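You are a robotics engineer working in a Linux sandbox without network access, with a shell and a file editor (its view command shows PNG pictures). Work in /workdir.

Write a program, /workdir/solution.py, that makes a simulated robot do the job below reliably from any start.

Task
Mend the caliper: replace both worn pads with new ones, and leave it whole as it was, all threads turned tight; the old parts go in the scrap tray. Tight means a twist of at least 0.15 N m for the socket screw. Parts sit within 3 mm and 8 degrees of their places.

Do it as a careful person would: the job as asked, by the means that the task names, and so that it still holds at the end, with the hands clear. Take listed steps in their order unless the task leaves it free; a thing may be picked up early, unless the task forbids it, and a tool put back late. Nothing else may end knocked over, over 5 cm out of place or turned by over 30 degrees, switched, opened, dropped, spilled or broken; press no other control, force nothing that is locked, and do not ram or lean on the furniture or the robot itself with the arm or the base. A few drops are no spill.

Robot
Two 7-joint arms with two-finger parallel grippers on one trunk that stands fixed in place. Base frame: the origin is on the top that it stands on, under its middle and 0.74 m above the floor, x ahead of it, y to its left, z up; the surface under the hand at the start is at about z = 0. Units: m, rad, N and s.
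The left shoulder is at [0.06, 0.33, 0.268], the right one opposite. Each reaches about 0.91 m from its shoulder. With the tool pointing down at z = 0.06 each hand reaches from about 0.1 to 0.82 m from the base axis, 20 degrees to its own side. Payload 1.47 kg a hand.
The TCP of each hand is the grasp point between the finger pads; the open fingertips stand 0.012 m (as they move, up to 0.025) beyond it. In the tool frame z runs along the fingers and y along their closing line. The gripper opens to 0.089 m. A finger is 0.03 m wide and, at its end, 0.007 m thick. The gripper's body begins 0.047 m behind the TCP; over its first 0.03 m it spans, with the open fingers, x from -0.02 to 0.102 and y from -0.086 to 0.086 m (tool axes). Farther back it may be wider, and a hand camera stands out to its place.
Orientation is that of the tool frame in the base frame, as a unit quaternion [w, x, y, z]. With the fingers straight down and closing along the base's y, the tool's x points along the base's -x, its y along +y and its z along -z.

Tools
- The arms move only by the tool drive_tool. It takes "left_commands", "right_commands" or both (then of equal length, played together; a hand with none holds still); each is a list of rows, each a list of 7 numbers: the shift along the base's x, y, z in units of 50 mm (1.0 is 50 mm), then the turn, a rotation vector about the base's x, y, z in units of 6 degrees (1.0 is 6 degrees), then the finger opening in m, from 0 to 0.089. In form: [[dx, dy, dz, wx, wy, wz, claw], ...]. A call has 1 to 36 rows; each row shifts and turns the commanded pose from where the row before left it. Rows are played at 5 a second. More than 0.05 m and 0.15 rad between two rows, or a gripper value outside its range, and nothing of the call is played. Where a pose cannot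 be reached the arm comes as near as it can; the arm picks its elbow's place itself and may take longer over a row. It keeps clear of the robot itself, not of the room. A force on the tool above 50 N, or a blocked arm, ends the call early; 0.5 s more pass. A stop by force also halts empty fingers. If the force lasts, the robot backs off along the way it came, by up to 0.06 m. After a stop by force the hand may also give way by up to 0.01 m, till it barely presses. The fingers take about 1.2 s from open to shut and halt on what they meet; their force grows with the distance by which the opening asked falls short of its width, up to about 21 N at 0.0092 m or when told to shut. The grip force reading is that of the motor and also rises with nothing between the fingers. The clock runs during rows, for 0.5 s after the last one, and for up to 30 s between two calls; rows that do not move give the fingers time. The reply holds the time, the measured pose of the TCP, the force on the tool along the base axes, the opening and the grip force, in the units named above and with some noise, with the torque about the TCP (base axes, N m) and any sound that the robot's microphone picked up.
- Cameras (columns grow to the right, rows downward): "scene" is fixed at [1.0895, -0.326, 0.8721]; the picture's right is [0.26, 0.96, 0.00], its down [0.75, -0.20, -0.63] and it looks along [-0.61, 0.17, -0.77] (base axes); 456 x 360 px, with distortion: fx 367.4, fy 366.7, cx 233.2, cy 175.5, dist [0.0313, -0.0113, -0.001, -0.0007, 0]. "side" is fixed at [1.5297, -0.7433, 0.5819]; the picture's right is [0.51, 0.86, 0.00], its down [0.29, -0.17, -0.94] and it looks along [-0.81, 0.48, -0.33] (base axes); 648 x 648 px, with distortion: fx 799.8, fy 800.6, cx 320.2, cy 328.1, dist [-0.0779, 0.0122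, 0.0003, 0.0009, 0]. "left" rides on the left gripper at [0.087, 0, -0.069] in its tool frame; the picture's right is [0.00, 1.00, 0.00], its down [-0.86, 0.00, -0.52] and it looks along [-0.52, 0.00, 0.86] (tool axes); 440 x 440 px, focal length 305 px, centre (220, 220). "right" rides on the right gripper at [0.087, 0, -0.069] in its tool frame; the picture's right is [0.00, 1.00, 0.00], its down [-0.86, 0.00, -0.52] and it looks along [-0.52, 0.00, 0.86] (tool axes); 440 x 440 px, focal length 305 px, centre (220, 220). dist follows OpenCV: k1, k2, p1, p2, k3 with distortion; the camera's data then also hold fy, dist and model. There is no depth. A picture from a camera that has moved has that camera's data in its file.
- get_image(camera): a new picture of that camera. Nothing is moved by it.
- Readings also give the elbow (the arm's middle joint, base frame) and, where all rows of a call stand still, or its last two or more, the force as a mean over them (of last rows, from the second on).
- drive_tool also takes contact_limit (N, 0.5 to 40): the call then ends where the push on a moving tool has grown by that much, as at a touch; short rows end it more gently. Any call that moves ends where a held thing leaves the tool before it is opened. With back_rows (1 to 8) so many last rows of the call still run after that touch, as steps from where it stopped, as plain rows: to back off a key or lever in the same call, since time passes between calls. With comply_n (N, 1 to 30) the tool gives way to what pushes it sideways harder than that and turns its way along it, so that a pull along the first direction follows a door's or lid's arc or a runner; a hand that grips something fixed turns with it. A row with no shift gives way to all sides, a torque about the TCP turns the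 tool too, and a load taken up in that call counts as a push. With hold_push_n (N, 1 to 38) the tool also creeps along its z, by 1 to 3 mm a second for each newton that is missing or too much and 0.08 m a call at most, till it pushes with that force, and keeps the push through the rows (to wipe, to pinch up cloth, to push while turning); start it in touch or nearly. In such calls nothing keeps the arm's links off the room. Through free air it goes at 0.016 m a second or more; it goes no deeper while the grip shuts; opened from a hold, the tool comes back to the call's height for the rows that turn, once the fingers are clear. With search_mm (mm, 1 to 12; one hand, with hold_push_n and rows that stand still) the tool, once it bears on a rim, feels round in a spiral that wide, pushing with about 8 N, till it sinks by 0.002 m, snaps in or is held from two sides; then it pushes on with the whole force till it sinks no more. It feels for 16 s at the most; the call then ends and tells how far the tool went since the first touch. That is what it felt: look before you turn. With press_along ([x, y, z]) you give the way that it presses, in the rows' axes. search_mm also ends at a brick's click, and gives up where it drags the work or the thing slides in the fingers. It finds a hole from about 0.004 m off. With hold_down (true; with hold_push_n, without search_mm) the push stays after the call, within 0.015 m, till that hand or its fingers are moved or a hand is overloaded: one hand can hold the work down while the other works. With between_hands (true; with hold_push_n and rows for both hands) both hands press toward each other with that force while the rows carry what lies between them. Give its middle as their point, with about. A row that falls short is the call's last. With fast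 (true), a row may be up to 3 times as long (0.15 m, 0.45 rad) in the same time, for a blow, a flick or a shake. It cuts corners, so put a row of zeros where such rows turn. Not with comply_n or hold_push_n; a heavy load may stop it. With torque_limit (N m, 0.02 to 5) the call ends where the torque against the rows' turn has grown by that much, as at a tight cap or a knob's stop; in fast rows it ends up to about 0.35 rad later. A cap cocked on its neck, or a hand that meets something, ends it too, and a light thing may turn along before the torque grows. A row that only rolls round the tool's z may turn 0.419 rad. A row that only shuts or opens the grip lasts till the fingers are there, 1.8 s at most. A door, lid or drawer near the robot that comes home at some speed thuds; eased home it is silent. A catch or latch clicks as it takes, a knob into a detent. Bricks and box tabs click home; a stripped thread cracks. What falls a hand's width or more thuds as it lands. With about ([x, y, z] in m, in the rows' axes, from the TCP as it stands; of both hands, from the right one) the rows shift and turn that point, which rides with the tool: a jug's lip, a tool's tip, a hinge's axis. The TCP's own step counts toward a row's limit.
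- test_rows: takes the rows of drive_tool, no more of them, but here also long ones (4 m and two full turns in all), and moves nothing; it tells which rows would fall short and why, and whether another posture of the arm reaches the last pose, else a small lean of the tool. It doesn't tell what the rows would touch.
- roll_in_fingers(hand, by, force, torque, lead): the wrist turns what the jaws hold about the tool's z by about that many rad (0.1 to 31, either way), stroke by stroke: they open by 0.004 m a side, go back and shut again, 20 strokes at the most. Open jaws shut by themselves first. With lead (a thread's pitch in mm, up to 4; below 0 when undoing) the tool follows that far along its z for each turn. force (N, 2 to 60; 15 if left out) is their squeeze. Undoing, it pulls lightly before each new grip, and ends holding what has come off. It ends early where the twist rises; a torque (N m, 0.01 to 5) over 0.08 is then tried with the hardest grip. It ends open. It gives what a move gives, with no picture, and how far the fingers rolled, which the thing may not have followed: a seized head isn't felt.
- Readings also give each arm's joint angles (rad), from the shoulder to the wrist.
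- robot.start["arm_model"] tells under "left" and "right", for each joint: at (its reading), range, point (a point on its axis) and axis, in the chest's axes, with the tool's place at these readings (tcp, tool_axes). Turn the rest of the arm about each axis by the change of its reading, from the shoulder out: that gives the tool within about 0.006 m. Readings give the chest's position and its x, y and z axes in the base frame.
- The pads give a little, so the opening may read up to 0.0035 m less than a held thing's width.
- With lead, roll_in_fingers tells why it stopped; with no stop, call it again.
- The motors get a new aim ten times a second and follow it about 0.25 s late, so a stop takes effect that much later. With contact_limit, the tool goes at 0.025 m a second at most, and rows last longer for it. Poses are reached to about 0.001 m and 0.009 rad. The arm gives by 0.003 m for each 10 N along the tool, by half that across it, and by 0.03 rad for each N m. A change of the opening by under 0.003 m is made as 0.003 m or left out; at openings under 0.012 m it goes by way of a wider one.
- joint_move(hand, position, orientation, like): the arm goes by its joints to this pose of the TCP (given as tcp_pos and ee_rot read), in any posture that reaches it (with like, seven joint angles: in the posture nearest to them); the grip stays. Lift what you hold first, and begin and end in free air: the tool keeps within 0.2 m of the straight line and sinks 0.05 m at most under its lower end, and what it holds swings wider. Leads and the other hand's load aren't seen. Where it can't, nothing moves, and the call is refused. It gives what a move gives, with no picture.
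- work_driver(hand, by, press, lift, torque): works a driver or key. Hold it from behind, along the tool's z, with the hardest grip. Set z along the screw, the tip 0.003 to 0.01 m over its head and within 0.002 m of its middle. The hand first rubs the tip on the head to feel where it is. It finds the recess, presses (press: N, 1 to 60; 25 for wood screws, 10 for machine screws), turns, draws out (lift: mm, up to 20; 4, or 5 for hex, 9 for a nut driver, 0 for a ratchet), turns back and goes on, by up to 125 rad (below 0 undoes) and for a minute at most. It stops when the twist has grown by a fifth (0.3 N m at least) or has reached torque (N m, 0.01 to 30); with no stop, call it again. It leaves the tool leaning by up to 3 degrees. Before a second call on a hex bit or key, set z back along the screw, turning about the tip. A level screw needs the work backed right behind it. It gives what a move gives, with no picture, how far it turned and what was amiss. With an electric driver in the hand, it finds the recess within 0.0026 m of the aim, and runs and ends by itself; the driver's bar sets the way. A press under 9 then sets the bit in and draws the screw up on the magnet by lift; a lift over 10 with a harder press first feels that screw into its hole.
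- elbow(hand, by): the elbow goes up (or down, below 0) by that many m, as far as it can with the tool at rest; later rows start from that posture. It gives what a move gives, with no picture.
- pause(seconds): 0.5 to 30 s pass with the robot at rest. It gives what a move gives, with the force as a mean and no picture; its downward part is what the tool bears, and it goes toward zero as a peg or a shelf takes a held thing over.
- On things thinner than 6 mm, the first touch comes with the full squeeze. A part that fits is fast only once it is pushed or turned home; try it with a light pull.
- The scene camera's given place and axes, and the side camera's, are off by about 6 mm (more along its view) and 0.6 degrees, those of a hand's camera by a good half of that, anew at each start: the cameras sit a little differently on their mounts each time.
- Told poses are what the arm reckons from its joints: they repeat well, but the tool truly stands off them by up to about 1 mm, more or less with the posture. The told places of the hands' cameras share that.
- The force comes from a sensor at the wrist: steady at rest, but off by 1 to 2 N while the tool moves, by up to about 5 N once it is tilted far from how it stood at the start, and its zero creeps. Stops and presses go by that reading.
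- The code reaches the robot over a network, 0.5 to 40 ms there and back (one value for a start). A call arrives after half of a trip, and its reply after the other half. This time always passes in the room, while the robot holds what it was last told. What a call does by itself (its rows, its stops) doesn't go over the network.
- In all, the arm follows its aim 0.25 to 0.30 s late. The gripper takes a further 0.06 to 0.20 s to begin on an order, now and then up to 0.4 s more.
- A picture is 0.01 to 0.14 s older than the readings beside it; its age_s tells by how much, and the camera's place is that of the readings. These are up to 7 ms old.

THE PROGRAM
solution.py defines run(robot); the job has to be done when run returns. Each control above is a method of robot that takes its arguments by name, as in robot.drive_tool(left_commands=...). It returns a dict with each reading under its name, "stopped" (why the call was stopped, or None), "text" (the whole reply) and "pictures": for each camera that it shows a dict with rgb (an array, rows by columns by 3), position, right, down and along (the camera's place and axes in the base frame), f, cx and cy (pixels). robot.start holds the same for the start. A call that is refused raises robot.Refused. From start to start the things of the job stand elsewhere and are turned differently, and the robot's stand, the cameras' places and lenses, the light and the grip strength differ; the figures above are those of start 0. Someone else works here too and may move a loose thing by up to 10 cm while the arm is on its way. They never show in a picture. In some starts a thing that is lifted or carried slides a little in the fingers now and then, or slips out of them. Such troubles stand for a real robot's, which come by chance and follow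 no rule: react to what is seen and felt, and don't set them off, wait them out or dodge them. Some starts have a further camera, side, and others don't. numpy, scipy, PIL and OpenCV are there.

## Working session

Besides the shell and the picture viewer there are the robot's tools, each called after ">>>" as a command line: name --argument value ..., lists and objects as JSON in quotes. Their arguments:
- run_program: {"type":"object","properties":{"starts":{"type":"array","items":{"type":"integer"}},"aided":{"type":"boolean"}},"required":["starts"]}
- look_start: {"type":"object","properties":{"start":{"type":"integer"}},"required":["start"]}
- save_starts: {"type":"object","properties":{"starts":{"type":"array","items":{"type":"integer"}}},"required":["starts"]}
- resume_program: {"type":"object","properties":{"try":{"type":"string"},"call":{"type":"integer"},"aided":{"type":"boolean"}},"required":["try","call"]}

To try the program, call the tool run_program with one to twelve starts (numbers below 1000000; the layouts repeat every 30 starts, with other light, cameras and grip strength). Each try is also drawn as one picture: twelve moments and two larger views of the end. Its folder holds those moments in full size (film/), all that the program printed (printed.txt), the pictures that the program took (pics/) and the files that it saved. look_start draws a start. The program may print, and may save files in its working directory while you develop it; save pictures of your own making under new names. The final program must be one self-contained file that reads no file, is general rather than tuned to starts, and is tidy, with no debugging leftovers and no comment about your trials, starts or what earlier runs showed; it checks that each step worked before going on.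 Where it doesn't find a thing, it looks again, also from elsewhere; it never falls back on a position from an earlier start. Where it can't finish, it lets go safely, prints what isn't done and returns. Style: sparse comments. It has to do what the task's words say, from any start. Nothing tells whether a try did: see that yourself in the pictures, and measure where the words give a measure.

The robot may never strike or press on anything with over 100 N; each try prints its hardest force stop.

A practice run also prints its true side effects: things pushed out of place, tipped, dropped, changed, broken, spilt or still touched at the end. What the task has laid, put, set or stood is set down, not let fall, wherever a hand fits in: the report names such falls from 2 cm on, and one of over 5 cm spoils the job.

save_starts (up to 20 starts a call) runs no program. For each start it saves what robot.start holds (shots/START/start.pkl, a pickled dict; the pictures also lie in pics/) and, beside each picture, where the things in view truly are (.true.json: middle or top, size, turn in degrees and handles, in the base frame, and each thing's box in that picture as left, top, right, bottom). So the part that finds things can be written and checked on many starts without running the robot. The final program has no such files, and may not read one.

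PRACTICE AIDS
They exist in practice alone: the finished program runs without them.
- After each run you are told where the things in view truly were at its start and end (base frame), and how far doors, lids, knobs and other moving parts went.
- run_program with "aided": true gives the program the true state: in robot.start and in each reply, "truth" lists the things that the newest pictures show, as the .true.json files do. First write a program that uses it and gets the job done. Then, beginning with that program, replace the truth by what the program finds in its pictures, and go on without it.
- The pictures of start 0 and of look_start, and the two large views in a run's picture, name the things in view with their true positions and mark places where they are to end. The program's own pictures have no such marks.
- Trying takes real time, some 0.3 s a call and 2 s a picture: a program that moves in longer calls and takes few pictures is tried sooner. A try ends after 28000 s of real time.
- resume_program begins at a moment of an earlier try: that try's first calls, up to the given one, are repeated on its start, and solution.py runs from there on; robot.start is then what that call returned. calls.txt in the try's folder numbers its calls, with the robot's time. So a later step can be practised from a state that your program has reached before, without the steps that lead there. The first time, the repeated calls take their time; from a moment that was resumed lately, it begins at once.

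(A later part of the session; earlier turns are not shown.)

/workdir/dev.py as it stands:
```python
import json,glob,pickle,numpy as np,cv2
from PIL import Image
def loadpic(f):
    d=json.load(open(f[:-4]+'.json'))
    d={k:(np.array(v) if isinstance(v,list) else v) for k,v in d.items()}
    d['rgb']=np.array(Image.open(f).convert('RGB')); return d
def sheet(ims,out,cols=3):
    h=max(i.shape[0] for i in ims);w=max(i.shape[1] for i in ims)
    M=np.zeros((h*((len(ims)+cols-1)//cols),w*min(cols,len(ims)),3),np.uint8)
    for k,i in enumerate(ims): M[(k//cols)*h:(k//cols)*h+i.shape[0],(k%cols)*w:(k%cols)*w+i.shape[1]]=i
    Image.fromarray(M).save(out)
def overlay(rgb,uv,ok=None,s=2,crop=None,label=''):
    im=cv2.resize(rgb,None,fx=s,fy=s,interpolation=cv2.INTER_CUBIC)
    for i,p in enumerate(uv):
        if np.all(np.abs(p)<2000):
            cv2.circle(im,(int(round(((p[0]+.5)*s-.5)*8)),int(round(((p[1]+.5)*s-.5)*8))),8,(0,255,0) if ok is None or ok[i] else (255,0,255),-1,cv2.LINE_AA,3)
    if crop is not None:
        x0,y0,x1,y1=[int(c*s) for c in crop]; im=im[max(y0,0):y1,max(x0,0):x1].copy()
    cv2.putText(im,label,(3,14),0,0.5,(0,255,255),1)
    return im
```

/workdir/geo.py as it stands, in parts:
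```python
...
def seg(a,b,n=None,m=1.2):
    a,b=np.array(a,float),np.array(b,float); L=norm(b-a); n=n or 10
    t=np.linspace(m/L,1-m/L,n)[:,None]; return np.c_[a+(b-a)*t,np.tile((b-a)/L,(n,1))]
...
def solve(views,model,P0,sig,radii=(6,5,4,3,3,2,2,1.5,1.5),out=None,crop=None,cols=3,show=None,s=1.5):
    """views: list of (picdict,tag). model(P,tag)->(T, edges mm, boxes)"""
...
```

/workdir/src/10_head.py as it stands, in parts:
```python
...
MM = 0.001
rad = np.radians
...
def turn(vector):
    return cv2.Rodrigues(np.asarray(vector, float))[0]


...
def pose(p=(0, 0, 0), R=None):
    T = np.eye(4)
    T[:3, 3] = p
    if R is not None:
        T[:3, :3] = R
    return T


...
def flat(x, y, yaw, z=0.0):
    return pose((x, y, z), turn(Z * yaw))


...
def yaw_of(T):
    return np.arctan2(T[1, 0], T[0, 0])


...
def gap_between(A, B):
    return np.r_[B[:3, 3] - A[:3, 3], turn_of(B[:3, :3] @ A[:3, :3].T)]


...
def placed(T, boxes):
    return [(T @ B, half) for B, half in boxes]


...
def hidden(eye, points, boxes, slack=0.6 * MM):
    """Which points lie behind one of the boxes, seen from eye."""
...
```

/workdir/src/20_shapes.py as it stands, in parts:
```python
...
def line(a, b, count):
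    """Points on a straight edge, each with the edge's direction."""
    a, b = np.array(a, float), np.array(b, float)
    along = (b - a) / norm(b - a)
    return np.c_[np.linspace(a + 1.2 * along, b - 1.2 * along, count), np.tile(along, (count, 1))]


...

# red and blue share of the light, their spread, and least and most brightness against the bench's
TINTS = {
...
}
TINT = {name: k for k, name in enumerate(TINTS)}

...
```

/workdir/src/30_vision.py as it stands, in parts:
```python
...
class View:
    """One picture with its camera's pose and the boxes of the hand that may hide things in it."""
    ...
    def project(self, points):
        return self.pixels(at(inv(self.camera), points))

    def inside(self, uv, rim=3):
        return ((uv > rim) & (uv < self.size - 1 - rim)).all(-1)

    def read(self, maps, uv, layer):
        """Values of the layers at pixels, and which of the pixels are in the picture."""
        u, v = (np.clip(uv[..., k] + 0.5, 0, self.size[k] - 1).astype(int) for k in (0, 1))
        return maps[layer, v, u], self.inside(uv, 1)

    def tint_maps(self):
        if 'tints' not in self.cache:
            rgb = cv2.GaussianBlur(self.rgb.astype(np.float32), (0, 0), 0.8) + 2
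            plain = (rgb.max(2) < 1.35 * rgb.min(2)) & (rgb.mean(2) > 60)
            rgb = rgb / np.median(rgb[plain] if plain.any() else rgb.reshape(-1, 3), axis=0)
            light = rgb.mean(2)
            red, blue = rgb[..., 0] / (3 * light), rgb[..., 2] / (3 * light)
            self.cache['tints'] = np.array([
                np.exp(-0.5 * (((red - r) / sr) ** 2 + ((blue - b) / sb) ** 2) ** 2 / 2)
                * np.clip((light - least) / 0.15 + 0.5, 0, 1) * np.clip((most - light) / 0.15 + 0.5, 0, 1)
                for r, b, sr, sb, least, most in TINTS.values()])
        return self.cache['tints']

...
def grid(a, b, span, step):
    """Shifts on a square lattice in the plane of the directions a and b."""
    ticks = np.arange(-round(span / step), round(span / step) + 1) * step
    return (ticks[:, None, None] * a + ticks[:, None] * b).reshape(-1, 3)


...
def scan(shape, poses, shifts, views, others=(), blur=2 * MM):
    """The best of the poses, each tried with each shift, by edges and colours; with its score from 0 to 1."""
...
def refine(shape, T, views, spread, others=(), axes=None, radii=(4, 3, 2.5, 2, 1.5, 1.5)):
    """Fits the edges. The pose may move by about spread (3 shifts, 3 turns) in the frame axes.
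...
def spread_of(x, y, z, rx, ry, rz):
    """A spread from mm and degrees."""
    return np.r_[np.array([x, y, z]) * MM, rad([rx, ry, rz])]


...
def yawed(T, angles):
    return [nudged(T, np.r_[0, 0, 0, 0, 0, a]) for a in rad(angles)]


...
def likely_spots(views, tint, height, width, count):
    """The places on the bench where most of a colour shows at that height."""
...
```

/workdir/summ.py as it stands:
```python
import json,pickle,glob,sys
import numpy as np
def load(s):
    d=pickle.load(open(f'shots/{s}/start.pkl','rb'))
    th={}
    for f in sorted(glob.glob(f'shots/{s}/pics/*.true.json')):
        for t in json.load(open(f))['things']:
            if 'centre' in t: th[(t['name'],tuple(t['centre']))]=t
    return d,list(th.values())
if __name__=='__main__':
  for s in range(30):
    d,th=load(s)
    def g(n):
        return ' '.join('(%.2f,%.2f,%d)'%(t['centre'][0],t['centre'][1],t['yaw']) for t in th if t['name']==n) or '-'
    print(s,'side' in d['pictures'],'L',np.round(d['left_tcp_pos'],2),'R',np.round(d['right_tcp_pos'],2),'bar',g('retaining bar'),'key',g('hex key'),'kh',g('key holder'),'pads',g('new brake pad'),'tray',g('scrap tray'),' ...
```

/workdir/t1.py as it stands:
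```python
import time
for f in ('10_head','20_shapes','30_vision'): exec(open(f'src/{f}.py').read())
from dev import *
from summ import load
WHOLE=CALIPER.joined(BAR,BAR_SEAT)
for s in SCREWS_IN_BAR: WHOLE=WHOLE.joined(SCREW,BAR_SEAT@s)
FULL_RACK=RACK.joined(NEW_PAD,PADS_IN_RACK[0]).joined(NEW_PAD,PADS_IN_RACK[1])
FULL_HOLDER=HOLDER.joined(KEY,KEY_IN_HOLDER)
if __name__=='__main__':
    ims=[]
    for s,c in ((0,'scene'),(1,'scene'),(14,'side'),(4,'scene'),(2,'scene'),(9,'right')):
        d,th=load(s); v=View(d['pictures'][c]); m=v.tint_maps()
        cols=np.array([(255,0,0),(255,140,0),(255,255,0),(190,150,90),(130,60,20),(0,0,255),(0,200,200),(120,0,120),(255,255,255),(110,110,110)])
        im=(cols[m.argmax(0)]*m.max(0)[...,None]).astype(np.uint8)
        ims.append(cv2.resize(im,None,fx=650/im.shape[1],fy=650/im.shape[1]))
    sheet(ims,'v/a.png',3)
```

View /workdir/v/a.png

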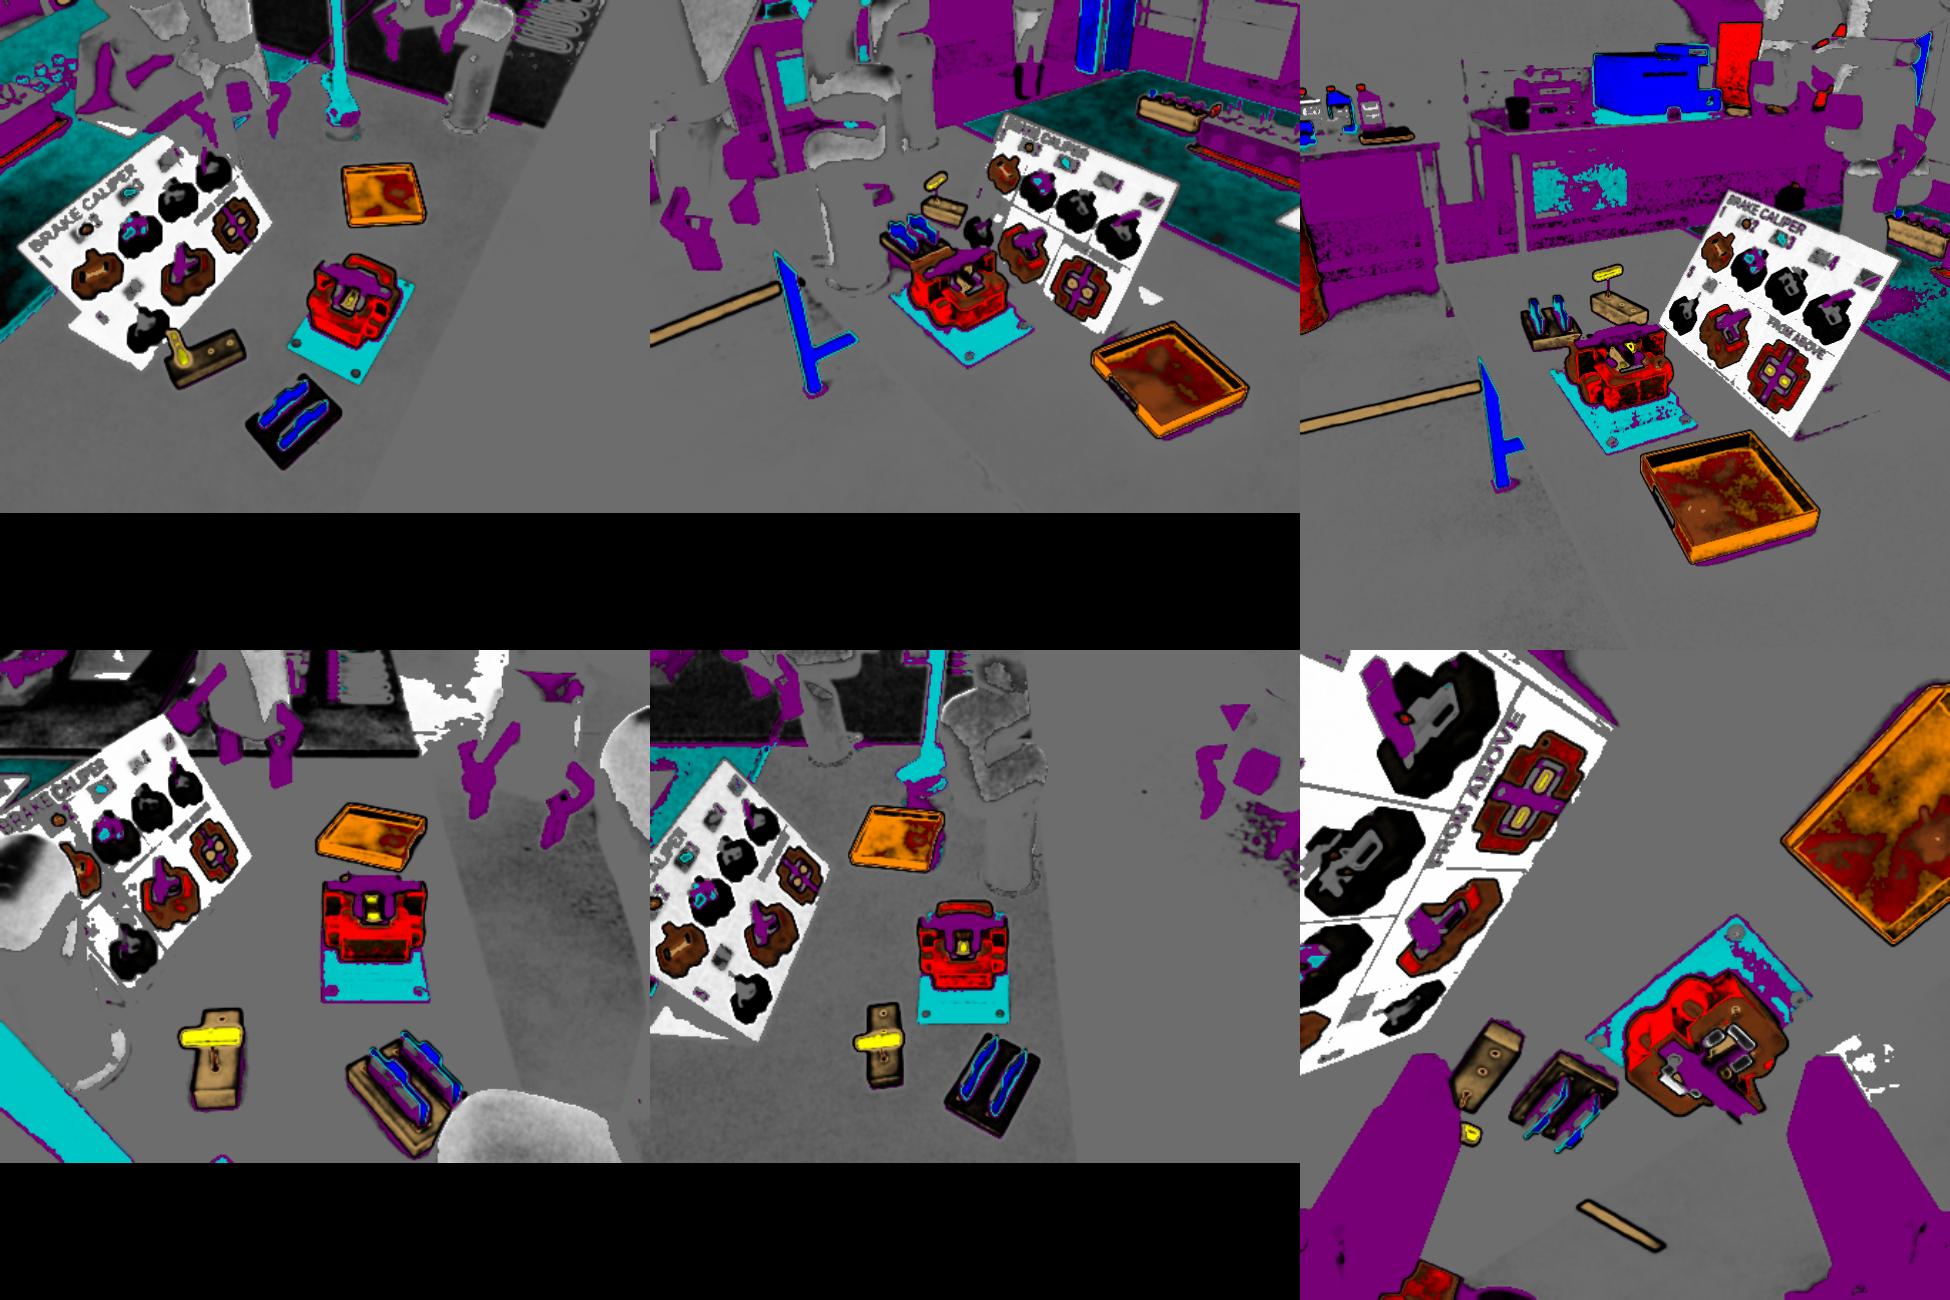

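```bash
cd /workdir; cat > t2.py <<'E'
from t1 import *
def truth(s):
    d,th=load(s); o={}
    g=lambda n:[t for t in th if t['name']==n]
    F=lambda t:flat(*t['centre'][:2],rad(t['yaw']))
    for k,n in (('caliper','retaining bar'),('tray','scrap tray'),('leaflet','leaflet')):
        if g(n): o[k]=F(g(n)[0])
    if g('hex key'): o['holder']=F(g('hex key')[0])@inv(flat(-0.035,0,np.pi/2))
    p=g('new brake pad')
    if len(p)>=2:
        c=np.mean([t['centre'] for t in p],0); o['rack']=flat(c[0],c[1],rad(p[0]['yaw']))@pose((0,-0.0022,0))
    return d,o
SH=dict(caliper=WHOLE,tray=TRAY,leaflet=LEAFLET,holder=FULL_HOLDER,rack=FULL_RACK)
def hsl(v):
    rgb = cv2.GaussianBlur(v.rgb.astype(np.float32), (0, 0), 0.8) + 2
    plain = (rgb.max(2) < 1.35 * rgb.min(2)) & (rgb.mean(2) > 60)
    rgb = rgb / np.median(rgb[plain], axis=0)
    return cv2.cvtColor(rgb.astype(np.float32),cv2.COLOR_RGB2HSV)
if __name__=='__main__':
  acc={}
  for s in range(30):
    d,o=truth(s)
    for c,p in d['pictures'].items():
        v=View(p); H=hsl(v)
        for k,T in o.items():
            sh=SH[k]; P=at(T,sh.dots); ok=~hidden(v.camera[:3,3],P,placed(T,sh.boxes)); uv=v.project(P); ok&=v.inside(uv)
            for t in set(sh.tints):
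                m=ok&(sh.tints==t)
                if m.sum()>15:
                    h=H[(uv[m,1]+.5).astype(int),(uv[m,0]+.5).astype(int)].copy(); h[:,0]=(h[:,0]+60)%360-60
                    if list(TINTS)[t] not in('black','white','slate'): h=h[h[:,1]>0.3]
                    if len(h)>10: acc.setdefault((k,list(TINTS)[t]),[]).append(h)
  for k,v in acc.items():
    a=np.vstack(v); med=np.array([np.median(x,0) for x in v])
    print(k,len(v),'all',np.round(np.percentile(a,[10,25,50,75,90],axis=0).T,2).tolist(),'med',np.round(np.percentile(med,[5,50,95],axis=0).T,2).tolist())
  for f,pts in (('runs/010_start0/pics/153_right.png',[(230,160),(230,250),(370,170),(355,280)]),('runs/010_start0/pics/157_right.png',[(220,200),(298,190)])):
    H=hsl(View(loadpic(f))); print([np.round(H[y,x],2) for x,y in pts])
E
python3 t2.py
```

```text
('caliper', 'red') 112 all [[1.17, 2.54, 3.34, 4.01, 5.08], [0.49, 0.59, 0.67, 0.77, 0.81], [0.42, 0.59, 0.76, 1.0, 1.18]] med [[2.42, 3.36, 3.99], [0.61, 0.68, 0.75], [0.65, 0.75, 0.88]]
('caliper', 'slate') 113 all [[3.76, 211.39, 214.9, 218.31, 223.73], [0.05, 0.11, 0.17, 0.22, 0.3], [0.28, 0.36, 0.5, 0.64, 0.85]] med [[211.67, 214.91, 217.59], [0.13, 0.17, 0.23], [0.4, 0.5, 0.61]]
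('caliper', 'black') 108 all [[-26.74, -4.48, 5.94, 233.83, 266.43], [0.03, 0.05, 0.09, 0.27, 0.59], [0.18, 0.26, 0.39, 0.5, 0.8]] med [[0.21, 5.49, 227.77], [0.04, 0.08, 0.34], [0.27, 0.39, 0.51]]
('tray', 'orange') 66 all [[17.73, 18.99, 20.2, 21.22, 22.15], [0.6, 0.7, 0.76, 0.82, 0.92], [0.76, 0.89, 1.07, 1.29, 1.41]] med [[18.52, 20.32, 21.27], [0.7, 0.76, 0.8], [0.93, 1.05, 1.19]]
('leaflet', 'white') 98 all [[-15.49, 6.64, 24.43, 179.66, 244.25], [0.01, 0.02, 0.04, 0.06, 0.11], [0.73, 0.94, 1.21, 1.34, 1.43]] med [[-1.82, 23.84, 220.75], [0.02, 0.04, 0.07], [0.26, 1.21, 1.34]]
('holder', 'yellow') 58 all [[40.8, 43.8, 45.51, 46.89, 49.16], [0.45, 0.58, 0.7, 0.79, 0.83], [0.93, 1.05, 1.26, 1.43, 1.53]] med [[43.07, 45.62, 49.69], [0.58, 0.69, 0.8], [0.98, 1.26, 1.46]]
('holder', 'wood') 59 all [[29.86, 30.81, 31.75, 32.55, 33.24], [0.39, 0.43, 0.46, 0.49, 0.53], [0.55, 0.68, 0.92, 1.08, 1.16]] med [[30.62, 31.64, 32.67], [0.41, 0.46, 0.5], [0.77, 0.92, 1.1]]
('rack', 'wood') 100 all [[28.1, 29.67, 30.81, 31.85, 32.71], [0.35, 0.39, 0.43, 0.47, 0.52], [0.48, 0.6, 0.75, 0.93, 1.06]] med [[28.73, 30.79, 32.0], [0.38, 0.44, 0.5], [0.58, 0.72, 0.94]]
('rack', 'blue') 97 all [[28.92, 220.84, 224.67, 227.93, 231.77], [0.34, 0.39, 0.46, 0.57, 0.66], [0.39, 0.48, 0.62, 0.75, 0.88]] med [[30.1, 225.25, 228.63], [0.37, 0.45, 0.67], [0.43, 0.6, 0.83]]
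[array([18.49,  0.59,  0.79], dtype=float32), array([17.  ,  0.65,  0.41], dtype=float32), array([18.95,  0.59,  0.83], dtype=float32), array([19.46,  0.6 ,  0.65], dtype=float32)]
[array([18.89,  0.59,  0.79], dtype=float32), array([18.75,  0.6 ,  0.67], dtype=float32)]
```

```bash
cd /workdir; python3 - <<'E'
import re
s=open('src/20_shapes.py').read()
a=s.index("# red and blue share"); b=s.index("TINT = {name")
s=s[:a]+'''# bounds of hue (degrees), saturation and brightness against the bench's
TINTS = {
    'red': ((-8, 10), (0.42, 2), (0.15, 9)),
    'orange': ((13, 26), (0.55, 2), (0.5, 9)),
    'yellow': ((38, 56), (0.45, 2), (0.6, 9)),
    'wood': ((25, 37), (0.3, 0.65), (0.3, 9)),
    'brown': ((11, 25), (0.42, 0.75), (0.15, 1.05)),
    'blue': ((212, 240), (0.35, 2), (0.12, 9)),
    'slate': ((195, 235), (0.08, 0.4), (0.15, 0.8)),
    'black': ((-99, 399), (-1, 0.3), (-1, 0.62)),
    'white': ((-99, 399), (-1, 0.14), (1.1, 9)),
}
'''+s[b:]
open('src/20_shapes.py','w').write(s)
s=open('src/30_vision.py').read()
a=s.index("            light = rgb.mean(2)"); b=s.index("        return self.cache['tints']")
s=s[:a]+'''            hsv = cv2.cvtColor(rgb.astype(np.float32), cv2.COLOR_RGB2HSV)
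            hsv[..., 0] = (hsv[..., 0] + 60) % 360 - 60
            self.cache['tints'] = np.array([
                np.clip(np.minimum(hsv - lo, hi - hsv) / [6, 0.1, 0.15] + 0.5, 0, 1).prod(2)
                for lo, hi in (np.transpose(bounds) for bounds in TINTS.values())], np.float32)
'''+s[b:]
open('src/30_vision.py','w').write(s)
E
cat > t3.py <<'E'
from t2 import *
import sys
KIND=dict(caliper=('red',.08,.16,180),tray=('orange',.01,.17,90),holder=('yellow',.092,.05,360),rack=('blue',.05,.09,360),leaflet=('white',.13,.3,360))
def survey(name,views,others=()):
    tint,h,w,period=KIND[name]; sh=SH[name]
    out=[]
    span={'leaflet':.12}.get(name,.045); step={'leaflet':.02}.get(name,.009)
    for x,y in likely_spots(views,tint,h,w,4):
        sc,T=scan(sh,yawed(flat(x,y,0),np.arange(0,period,12)),grid(X,Y,span,step),views,others,step*.9)
        sc,T=scan(sh,yawed(T,np.arange(-9,10,3)),grid(X,Y,.016,.004),views,others,.006)
        out.append((sc,T))
    return sorted(out,key=lambda a:-a[0])
for s in map(int,sys.argv[2:]):
    d,o=truth(s); views=[View(p) for c,p in d['pictures'].items() if c in sys.argv[1]]
    t=time.time(); row='%2d'%s; others=[]
    for k in KIND:
        r=survey(k,views,others); sc,T=r[0]
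        nxt=next((a for a,B in r[1:] if norm(B[:3,3]-T[:3,3])>.08),0)
        per=min(KIND[k][3],180 if k=='rack' else 360)
        e='%3.0f %3.0f'%(norm(T[:3,3]-o[k][:3,3])*1000,(np.degrees(yaw_of(T)-yaw_of(o[k]))+per/2)%per-per/2) if k in o else '%.2f,%.2f'%tuple(T[:2,3])
        row+=' | %s %.2f/%.2f %s'%(k[:4],sc,nxt,e)
    print(row,'%.1fs'%(time.time()-t),flush=True)
E
export OMP_NUM_THREADS=1 OPENBLAS_NUM_THREADS=1; (python3 t3.py scene,left,right $(seq 0 14) > v/o1.txt &  python3 t3.py scene,left,right $(seq 15 29) > v/o2.txt; wait); cat v/o1.txt v/o2.txt
```

```text
 0 | cali 0.70/0.24   1   0 | tray 0.73/0.00   6  -1 | hold 0.63/0.27   1   5 | rack 0.53/0.00   2   2 | leaf 0.74/0.57   6   1 7.3s
 1 | cali 0.66/0.36  11   0 | tray 0.69/0.00 0.65,-0.57 | hold 0.62/0.38  28   1 | rack 0.61/0.47  26  -6 | leaf 0.51/0.49 618 -22 7.1s
 2 | cali 0.72/0.28   7   0 | tray 0.74/0.00  16   0 | hold 0.54/0.39 0.49,0.47 | rack 0.73/0.49   9   2 | leaf 0.67/0.56   3  -0 7.1s
 3 | cali 0.65/0.23   2   0 | tray 0.69/0.00   1   1 | hold 0.67/0.15 0.67,-0.46 | rack 0.43/0.31 1389  -7 | leaf 0.50/0.44 1072   7 7.2s
 4 | cali 0.74/0.31   8  -3 | tray 0.70/0.00 0.74,0.44 | hold 0.82/0.38  13   3 | rack 0.66/0.00  11   0 | leaf 0.66/0.54  31   1 7.7s
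 5 | cali 0.75/0.33   6   0 | tray 0.81/0.00  10   2 | hold 0.70/0.25   8   2 | rack 0.62/0.29  11  -3 | leaf 0.68/0.61  23   1 7.5s
 6 | cali 0.72/0.28   3   0 | tray 0.79/0.00   5   2 | hold 0.85/0.33   1   1 | rack 0.61/0.00   3  -1 | leaf 0.74/0.61   2  -1 7.2s
 7 | cali 0.37/0.32 1054  12 | tray 0.77/0.00   6   1 | hold 0.78/0.28 0.13,0.13 | rack 0.56/0.25  10  -3 | leaf 0.67/0.51   4   1 7.2s
 8 | cali 0.71/0.00   1   0 | tray 0.78/0.00   6   1 | hold 0.74/0.26   2  -0 | rack 0.48/0.00   0  -2 | leaf 0.66/0.53 1604 -96 7.2s
 9 | cali 0.74/0.30   4   0 | tray 0.83/0.00  10  -1 | hold 0.65/0.16 0.63,-0.41 | rack 0.62/0.22   5   3 | leaf 0.67/0.51   9   1 7.4s
10 | cali 0.67/0.28   3   0 | tray 0.73/0.00  11   1 | hold 0.56/0.41 0.68,-0.48 | rack 0.34/0.28 719  -3 | leaf 0.52/0.51 273 -147 7.2s
11 | cali 0.69/0.32   3   0 | tray 0.70/0.00   6   0 | hold 0.70/0.25   8   0 | rack 0.53/0.18   7   3 | leaf 0.62/0.52 279 -123 7.4s
12 | cali 0.63/0.31  16  -3 | tray 0.78/0.00  21   0 | hold 0.71/0.32   5  -3 | rack 0.59/0.32   5   2 | leaf 0.67/0.54  19   0 7.2s
13 | cali 0.70/0.32  25   0 | tray 0.64/0.00  29  -1 | hold 0.61/0.33 0.63,0.52 | rack 0.56/0.47  19   3 | leaf 0.62/0.60 771 -149 7.3s
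14 | cali 0.65/0.00   8  -6 | tray 0.77/0.00   9   1 | hold 0.63/0.30  13   4 | rack 0.54/0.44   9   1 | leaf 0.56/0.48 255  81 7.5s
15 | cali 0.63/0.28  16   0 | tray 0.70/0.00  11  -1 | hold 0.33/0.32 260  72 | rack 0.53/0.00  18   0 | leaf 0.66/0.49  29  -3 7.2s
16 | cali 0.73/0.36   5   0 | tray 0.78/0.00 0.64,0.51 | hold 0.70/0.21   9   3 | rack 0.55/0.17  11  -0 | leaf 0.70/0.53  11  -1 7.3s
17 | cali 0.73/0.25   1  -3 | tray 0.77/0.00 0.61,0.46 | hold 0.77/0.17  16  -1 | rack 0.47/0.24   9   1 | leaf 0.66/0.53   9   0 7.2s
18 | cali 0.71/0.33   9   0 | tray 0.83/0.00  17   1 | hold 0.82/0.24   8  -1 | rack 0.46/0.00  12   4 | leaf 0.64/0.57  17   2 7.3s
19 | cali 0.65/0.20   5   3 | tray 0.81/0.00  19   1 | hold 0.69/0.35   1  -2 | rack 0.57/0.00   3   1 | leaf 0.70/0.54 1437 -95 7.5s
20 | cali 0.28/0.27 1011   3 | tray 0.58/0.00 0.73,0.50 | hold 0.62/0.32   3  -1 | rack 0.50/0.25   6   1 | leaf 0.66/0.53  31  -2 7.4s
21 | cali 0.61/0.28  24   0 | tray 0.76/0.00  21  -1 | hold 0.60/0.25 0.56,0.51 | rack 0.56/0.46  21  -1 | leaf 0.56/0.50 674   8 7.0s
22 | cali 0.69/0.29   3   0 | tray 0.74/0.00 0.59,-0.60 | hold 0.78/0.39   6   1 | rack 0.36/0.31 855  20 | leaf 0.61/0.59  13  -1 7.0s
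23 | cali 0.67/0.21   3   0 | tray 0.81/0.00   4   3 | hold 0.81/0.33   6   1 | rack 0.56/0.00   2  -1 | leaf 0.60/0.57 1345 -71 7.2s
24 | cali 0.66/0.29   5   0 | tray 0.79/0.00 0.19,0.19 | hold 0.76/0.36 0.61,0.46 | rack 0.59/0.00   9   0 | leaf 0.74/0.44 105 -180 7.2s
25 | cali 0.73/0.38   2   0 | tray 0.72/0.00   4   2 | hold 0.82/0.35   1  -1 | rack 0.68/0.00   1   2 | leaf 0.62/0.56   3  -1 7.2s
26 | cali 0.73/0.31   5   0 | tray 0.72/0.00  12   1 | hold 0.79/0.38   9  -2 | rack 0.73/0.00  10   3 | leaf 0.65/0.58   8   2 7.4s
27 | cali 0.75/0.25   2   0 | tray 0.71/0.00   6   1 | hold 0.79/0.50   4   2 | rack 0.65/0.00   4   1 | leaf 0.72/0.57  11   0 7.2s
28 | cali 0.70/0.00   7   0 | tray 0.72/0.00 0.13,0.16 | hold 0.78/0.39 0.62,0.56 | rack 0.72/0.54   3  -1 | leaf 0.62/0.61 201 179 7.5s
29 | cali 0.66/0.00   4   0 | tray 0.74/0.00 0.68,0.08 | hold 0.61/0.33   4   0 | rack 0.45/0.00   5   1 | leaf 0.72/0.47  13   1 7.5s
```

```bash
cd /workdir; cat > t4.py <<'E'
from t2 import *
ims=[]
for s,c in ((14,'side'),(6,'side'),(29,'side')):
    d,o=truth(s); v=View(d['pictures'][c])
    T,sh=refine(LEAFLET,o['leaflet'],[v],spread_of(20,20,10,.5,.5,3),radii=(10,8,6,4,3,2,2)); print(sh,gap_between(o['leaflet'],T))
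    B=T@pose((0,-0.096,0),turn(X*-0.468))
    x,z=np.meshgrid(np.arange(-220,220,2/3),np.arange(310,-10,-2/3))
    uv=v.project(at(B,np.dstack([x,0*x,z])*MM)).astype(np.float32)
    im=cv2.remap(v.rgb,uv[...,0],uv[...,1],cv2.INTER_CUBIC)
    for k in range(-200,201,50): cv2.putText(im,str(k),(int((k+220)*1.5)-10,478),0,.4,(0,255,0)); cv2.line(im,(int((k+220)*1.5),0),(int((k+220)*1.5),465),(0,255,0),1)
    for k in range(0,301,50): cv2.putText(im,str(k),(0,int((310-k)*1.5)),0,.4,(0,255,0)); cv2.line(im,(0,int((310-k)*1.5)),(660,int((310-k)*1.5)),(0,255,0),1)
    ims.append(im)
sheet(ims,'v/a.png',3)
E
python3 t4.py
```

```text
0.7610619469026548 [ 0.00603062  0.00349648  0.01000912  0.0038579  -0.04605458 -0.004255  ]
0.93 [ 0.01548353  0.00068354  0.00645434  0.0246142  -0.04134844 -0.00574871]
0.8672566371681416 [ 0.0084362   0.01320292  0.00971386 -0.00106207 -0.0433774  -0.00365178]
```

View /workdir/v/a.png

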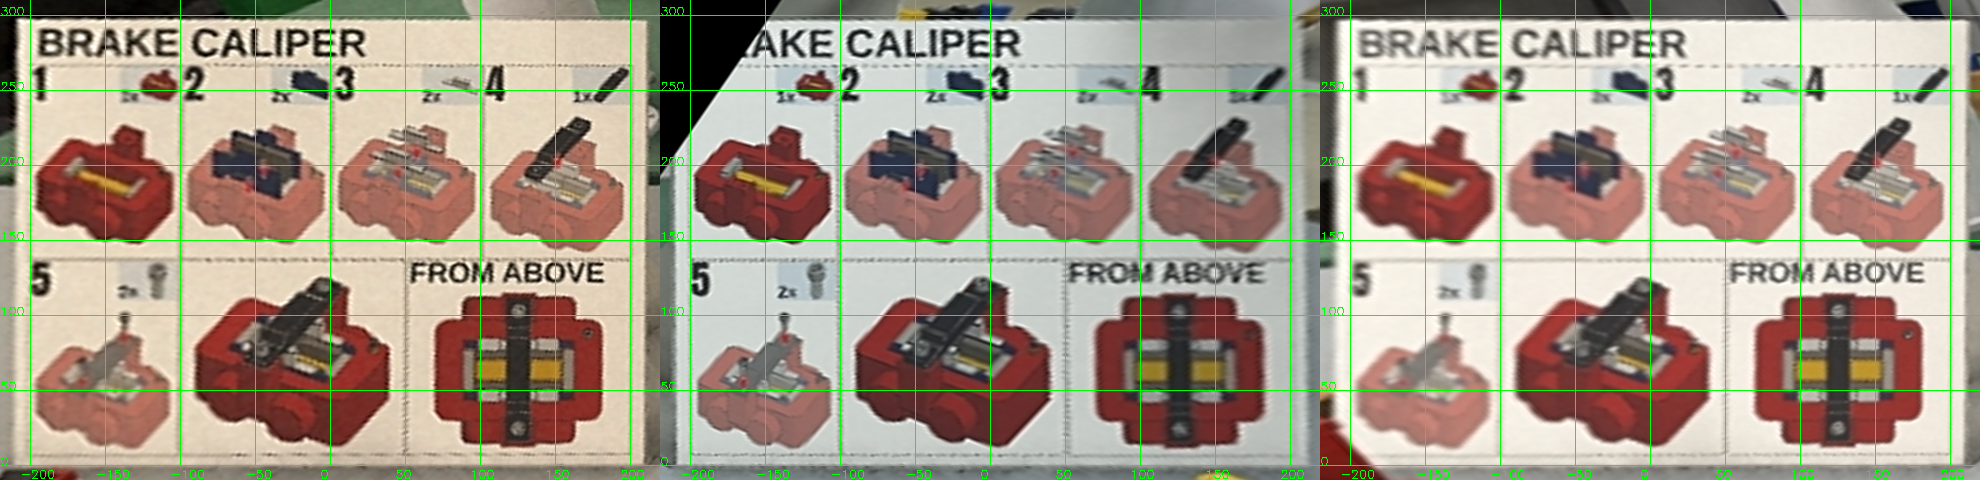

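```bash
cd /workdir; cat > g5.py <<'E'
from geo import *
PC=pickle.load(open('P0.pkl','rb'))
def model(P,tag):
    g=type('g',(),P)
    c=[(-g.w,g.y0,g.z0),(g.w,g.y0,g.z0),(g.w,g.y1,g.z1),(-g.w,g.y1,g.z1)]
    return flat(0.364+g.x*MM,-0.46,rad(134)+g.a*MM),np.vstack([seg(c[i],c[(i+1)%4],40) for i in range(4)]),[]
P0=dict(x=0,a=0,w=210,y0=-96,z0=2,y1=33,z1=265,**{'c%d'%k:PC['c%d'%k] for k in range(6)})
V=[(loadpic('runs/004_start0/pics/%03d_right.png'%k),'') for k in (5,7,9,12,14,16)]+[(loadpic('runs/006_start0/pics/%03d_right.png'%k),'') for k in (16,22)]
P=solve(V,model,P0,{'*':6,**{'c%d'%k:0 for k in range(6)}},radii=(12,10,9,8,7,6,5,4,3,2,2),out='v/a.png',cols=4,s=1.1)
E
python3 g5.py
```

```text
x=-0.87(0.06) a=3.12(0.30) w=210.74(0.06) y0=-96.28(0.07) z0=3.36(0.20) y1=49.88(0.20) z1=255.66(0.14)
```

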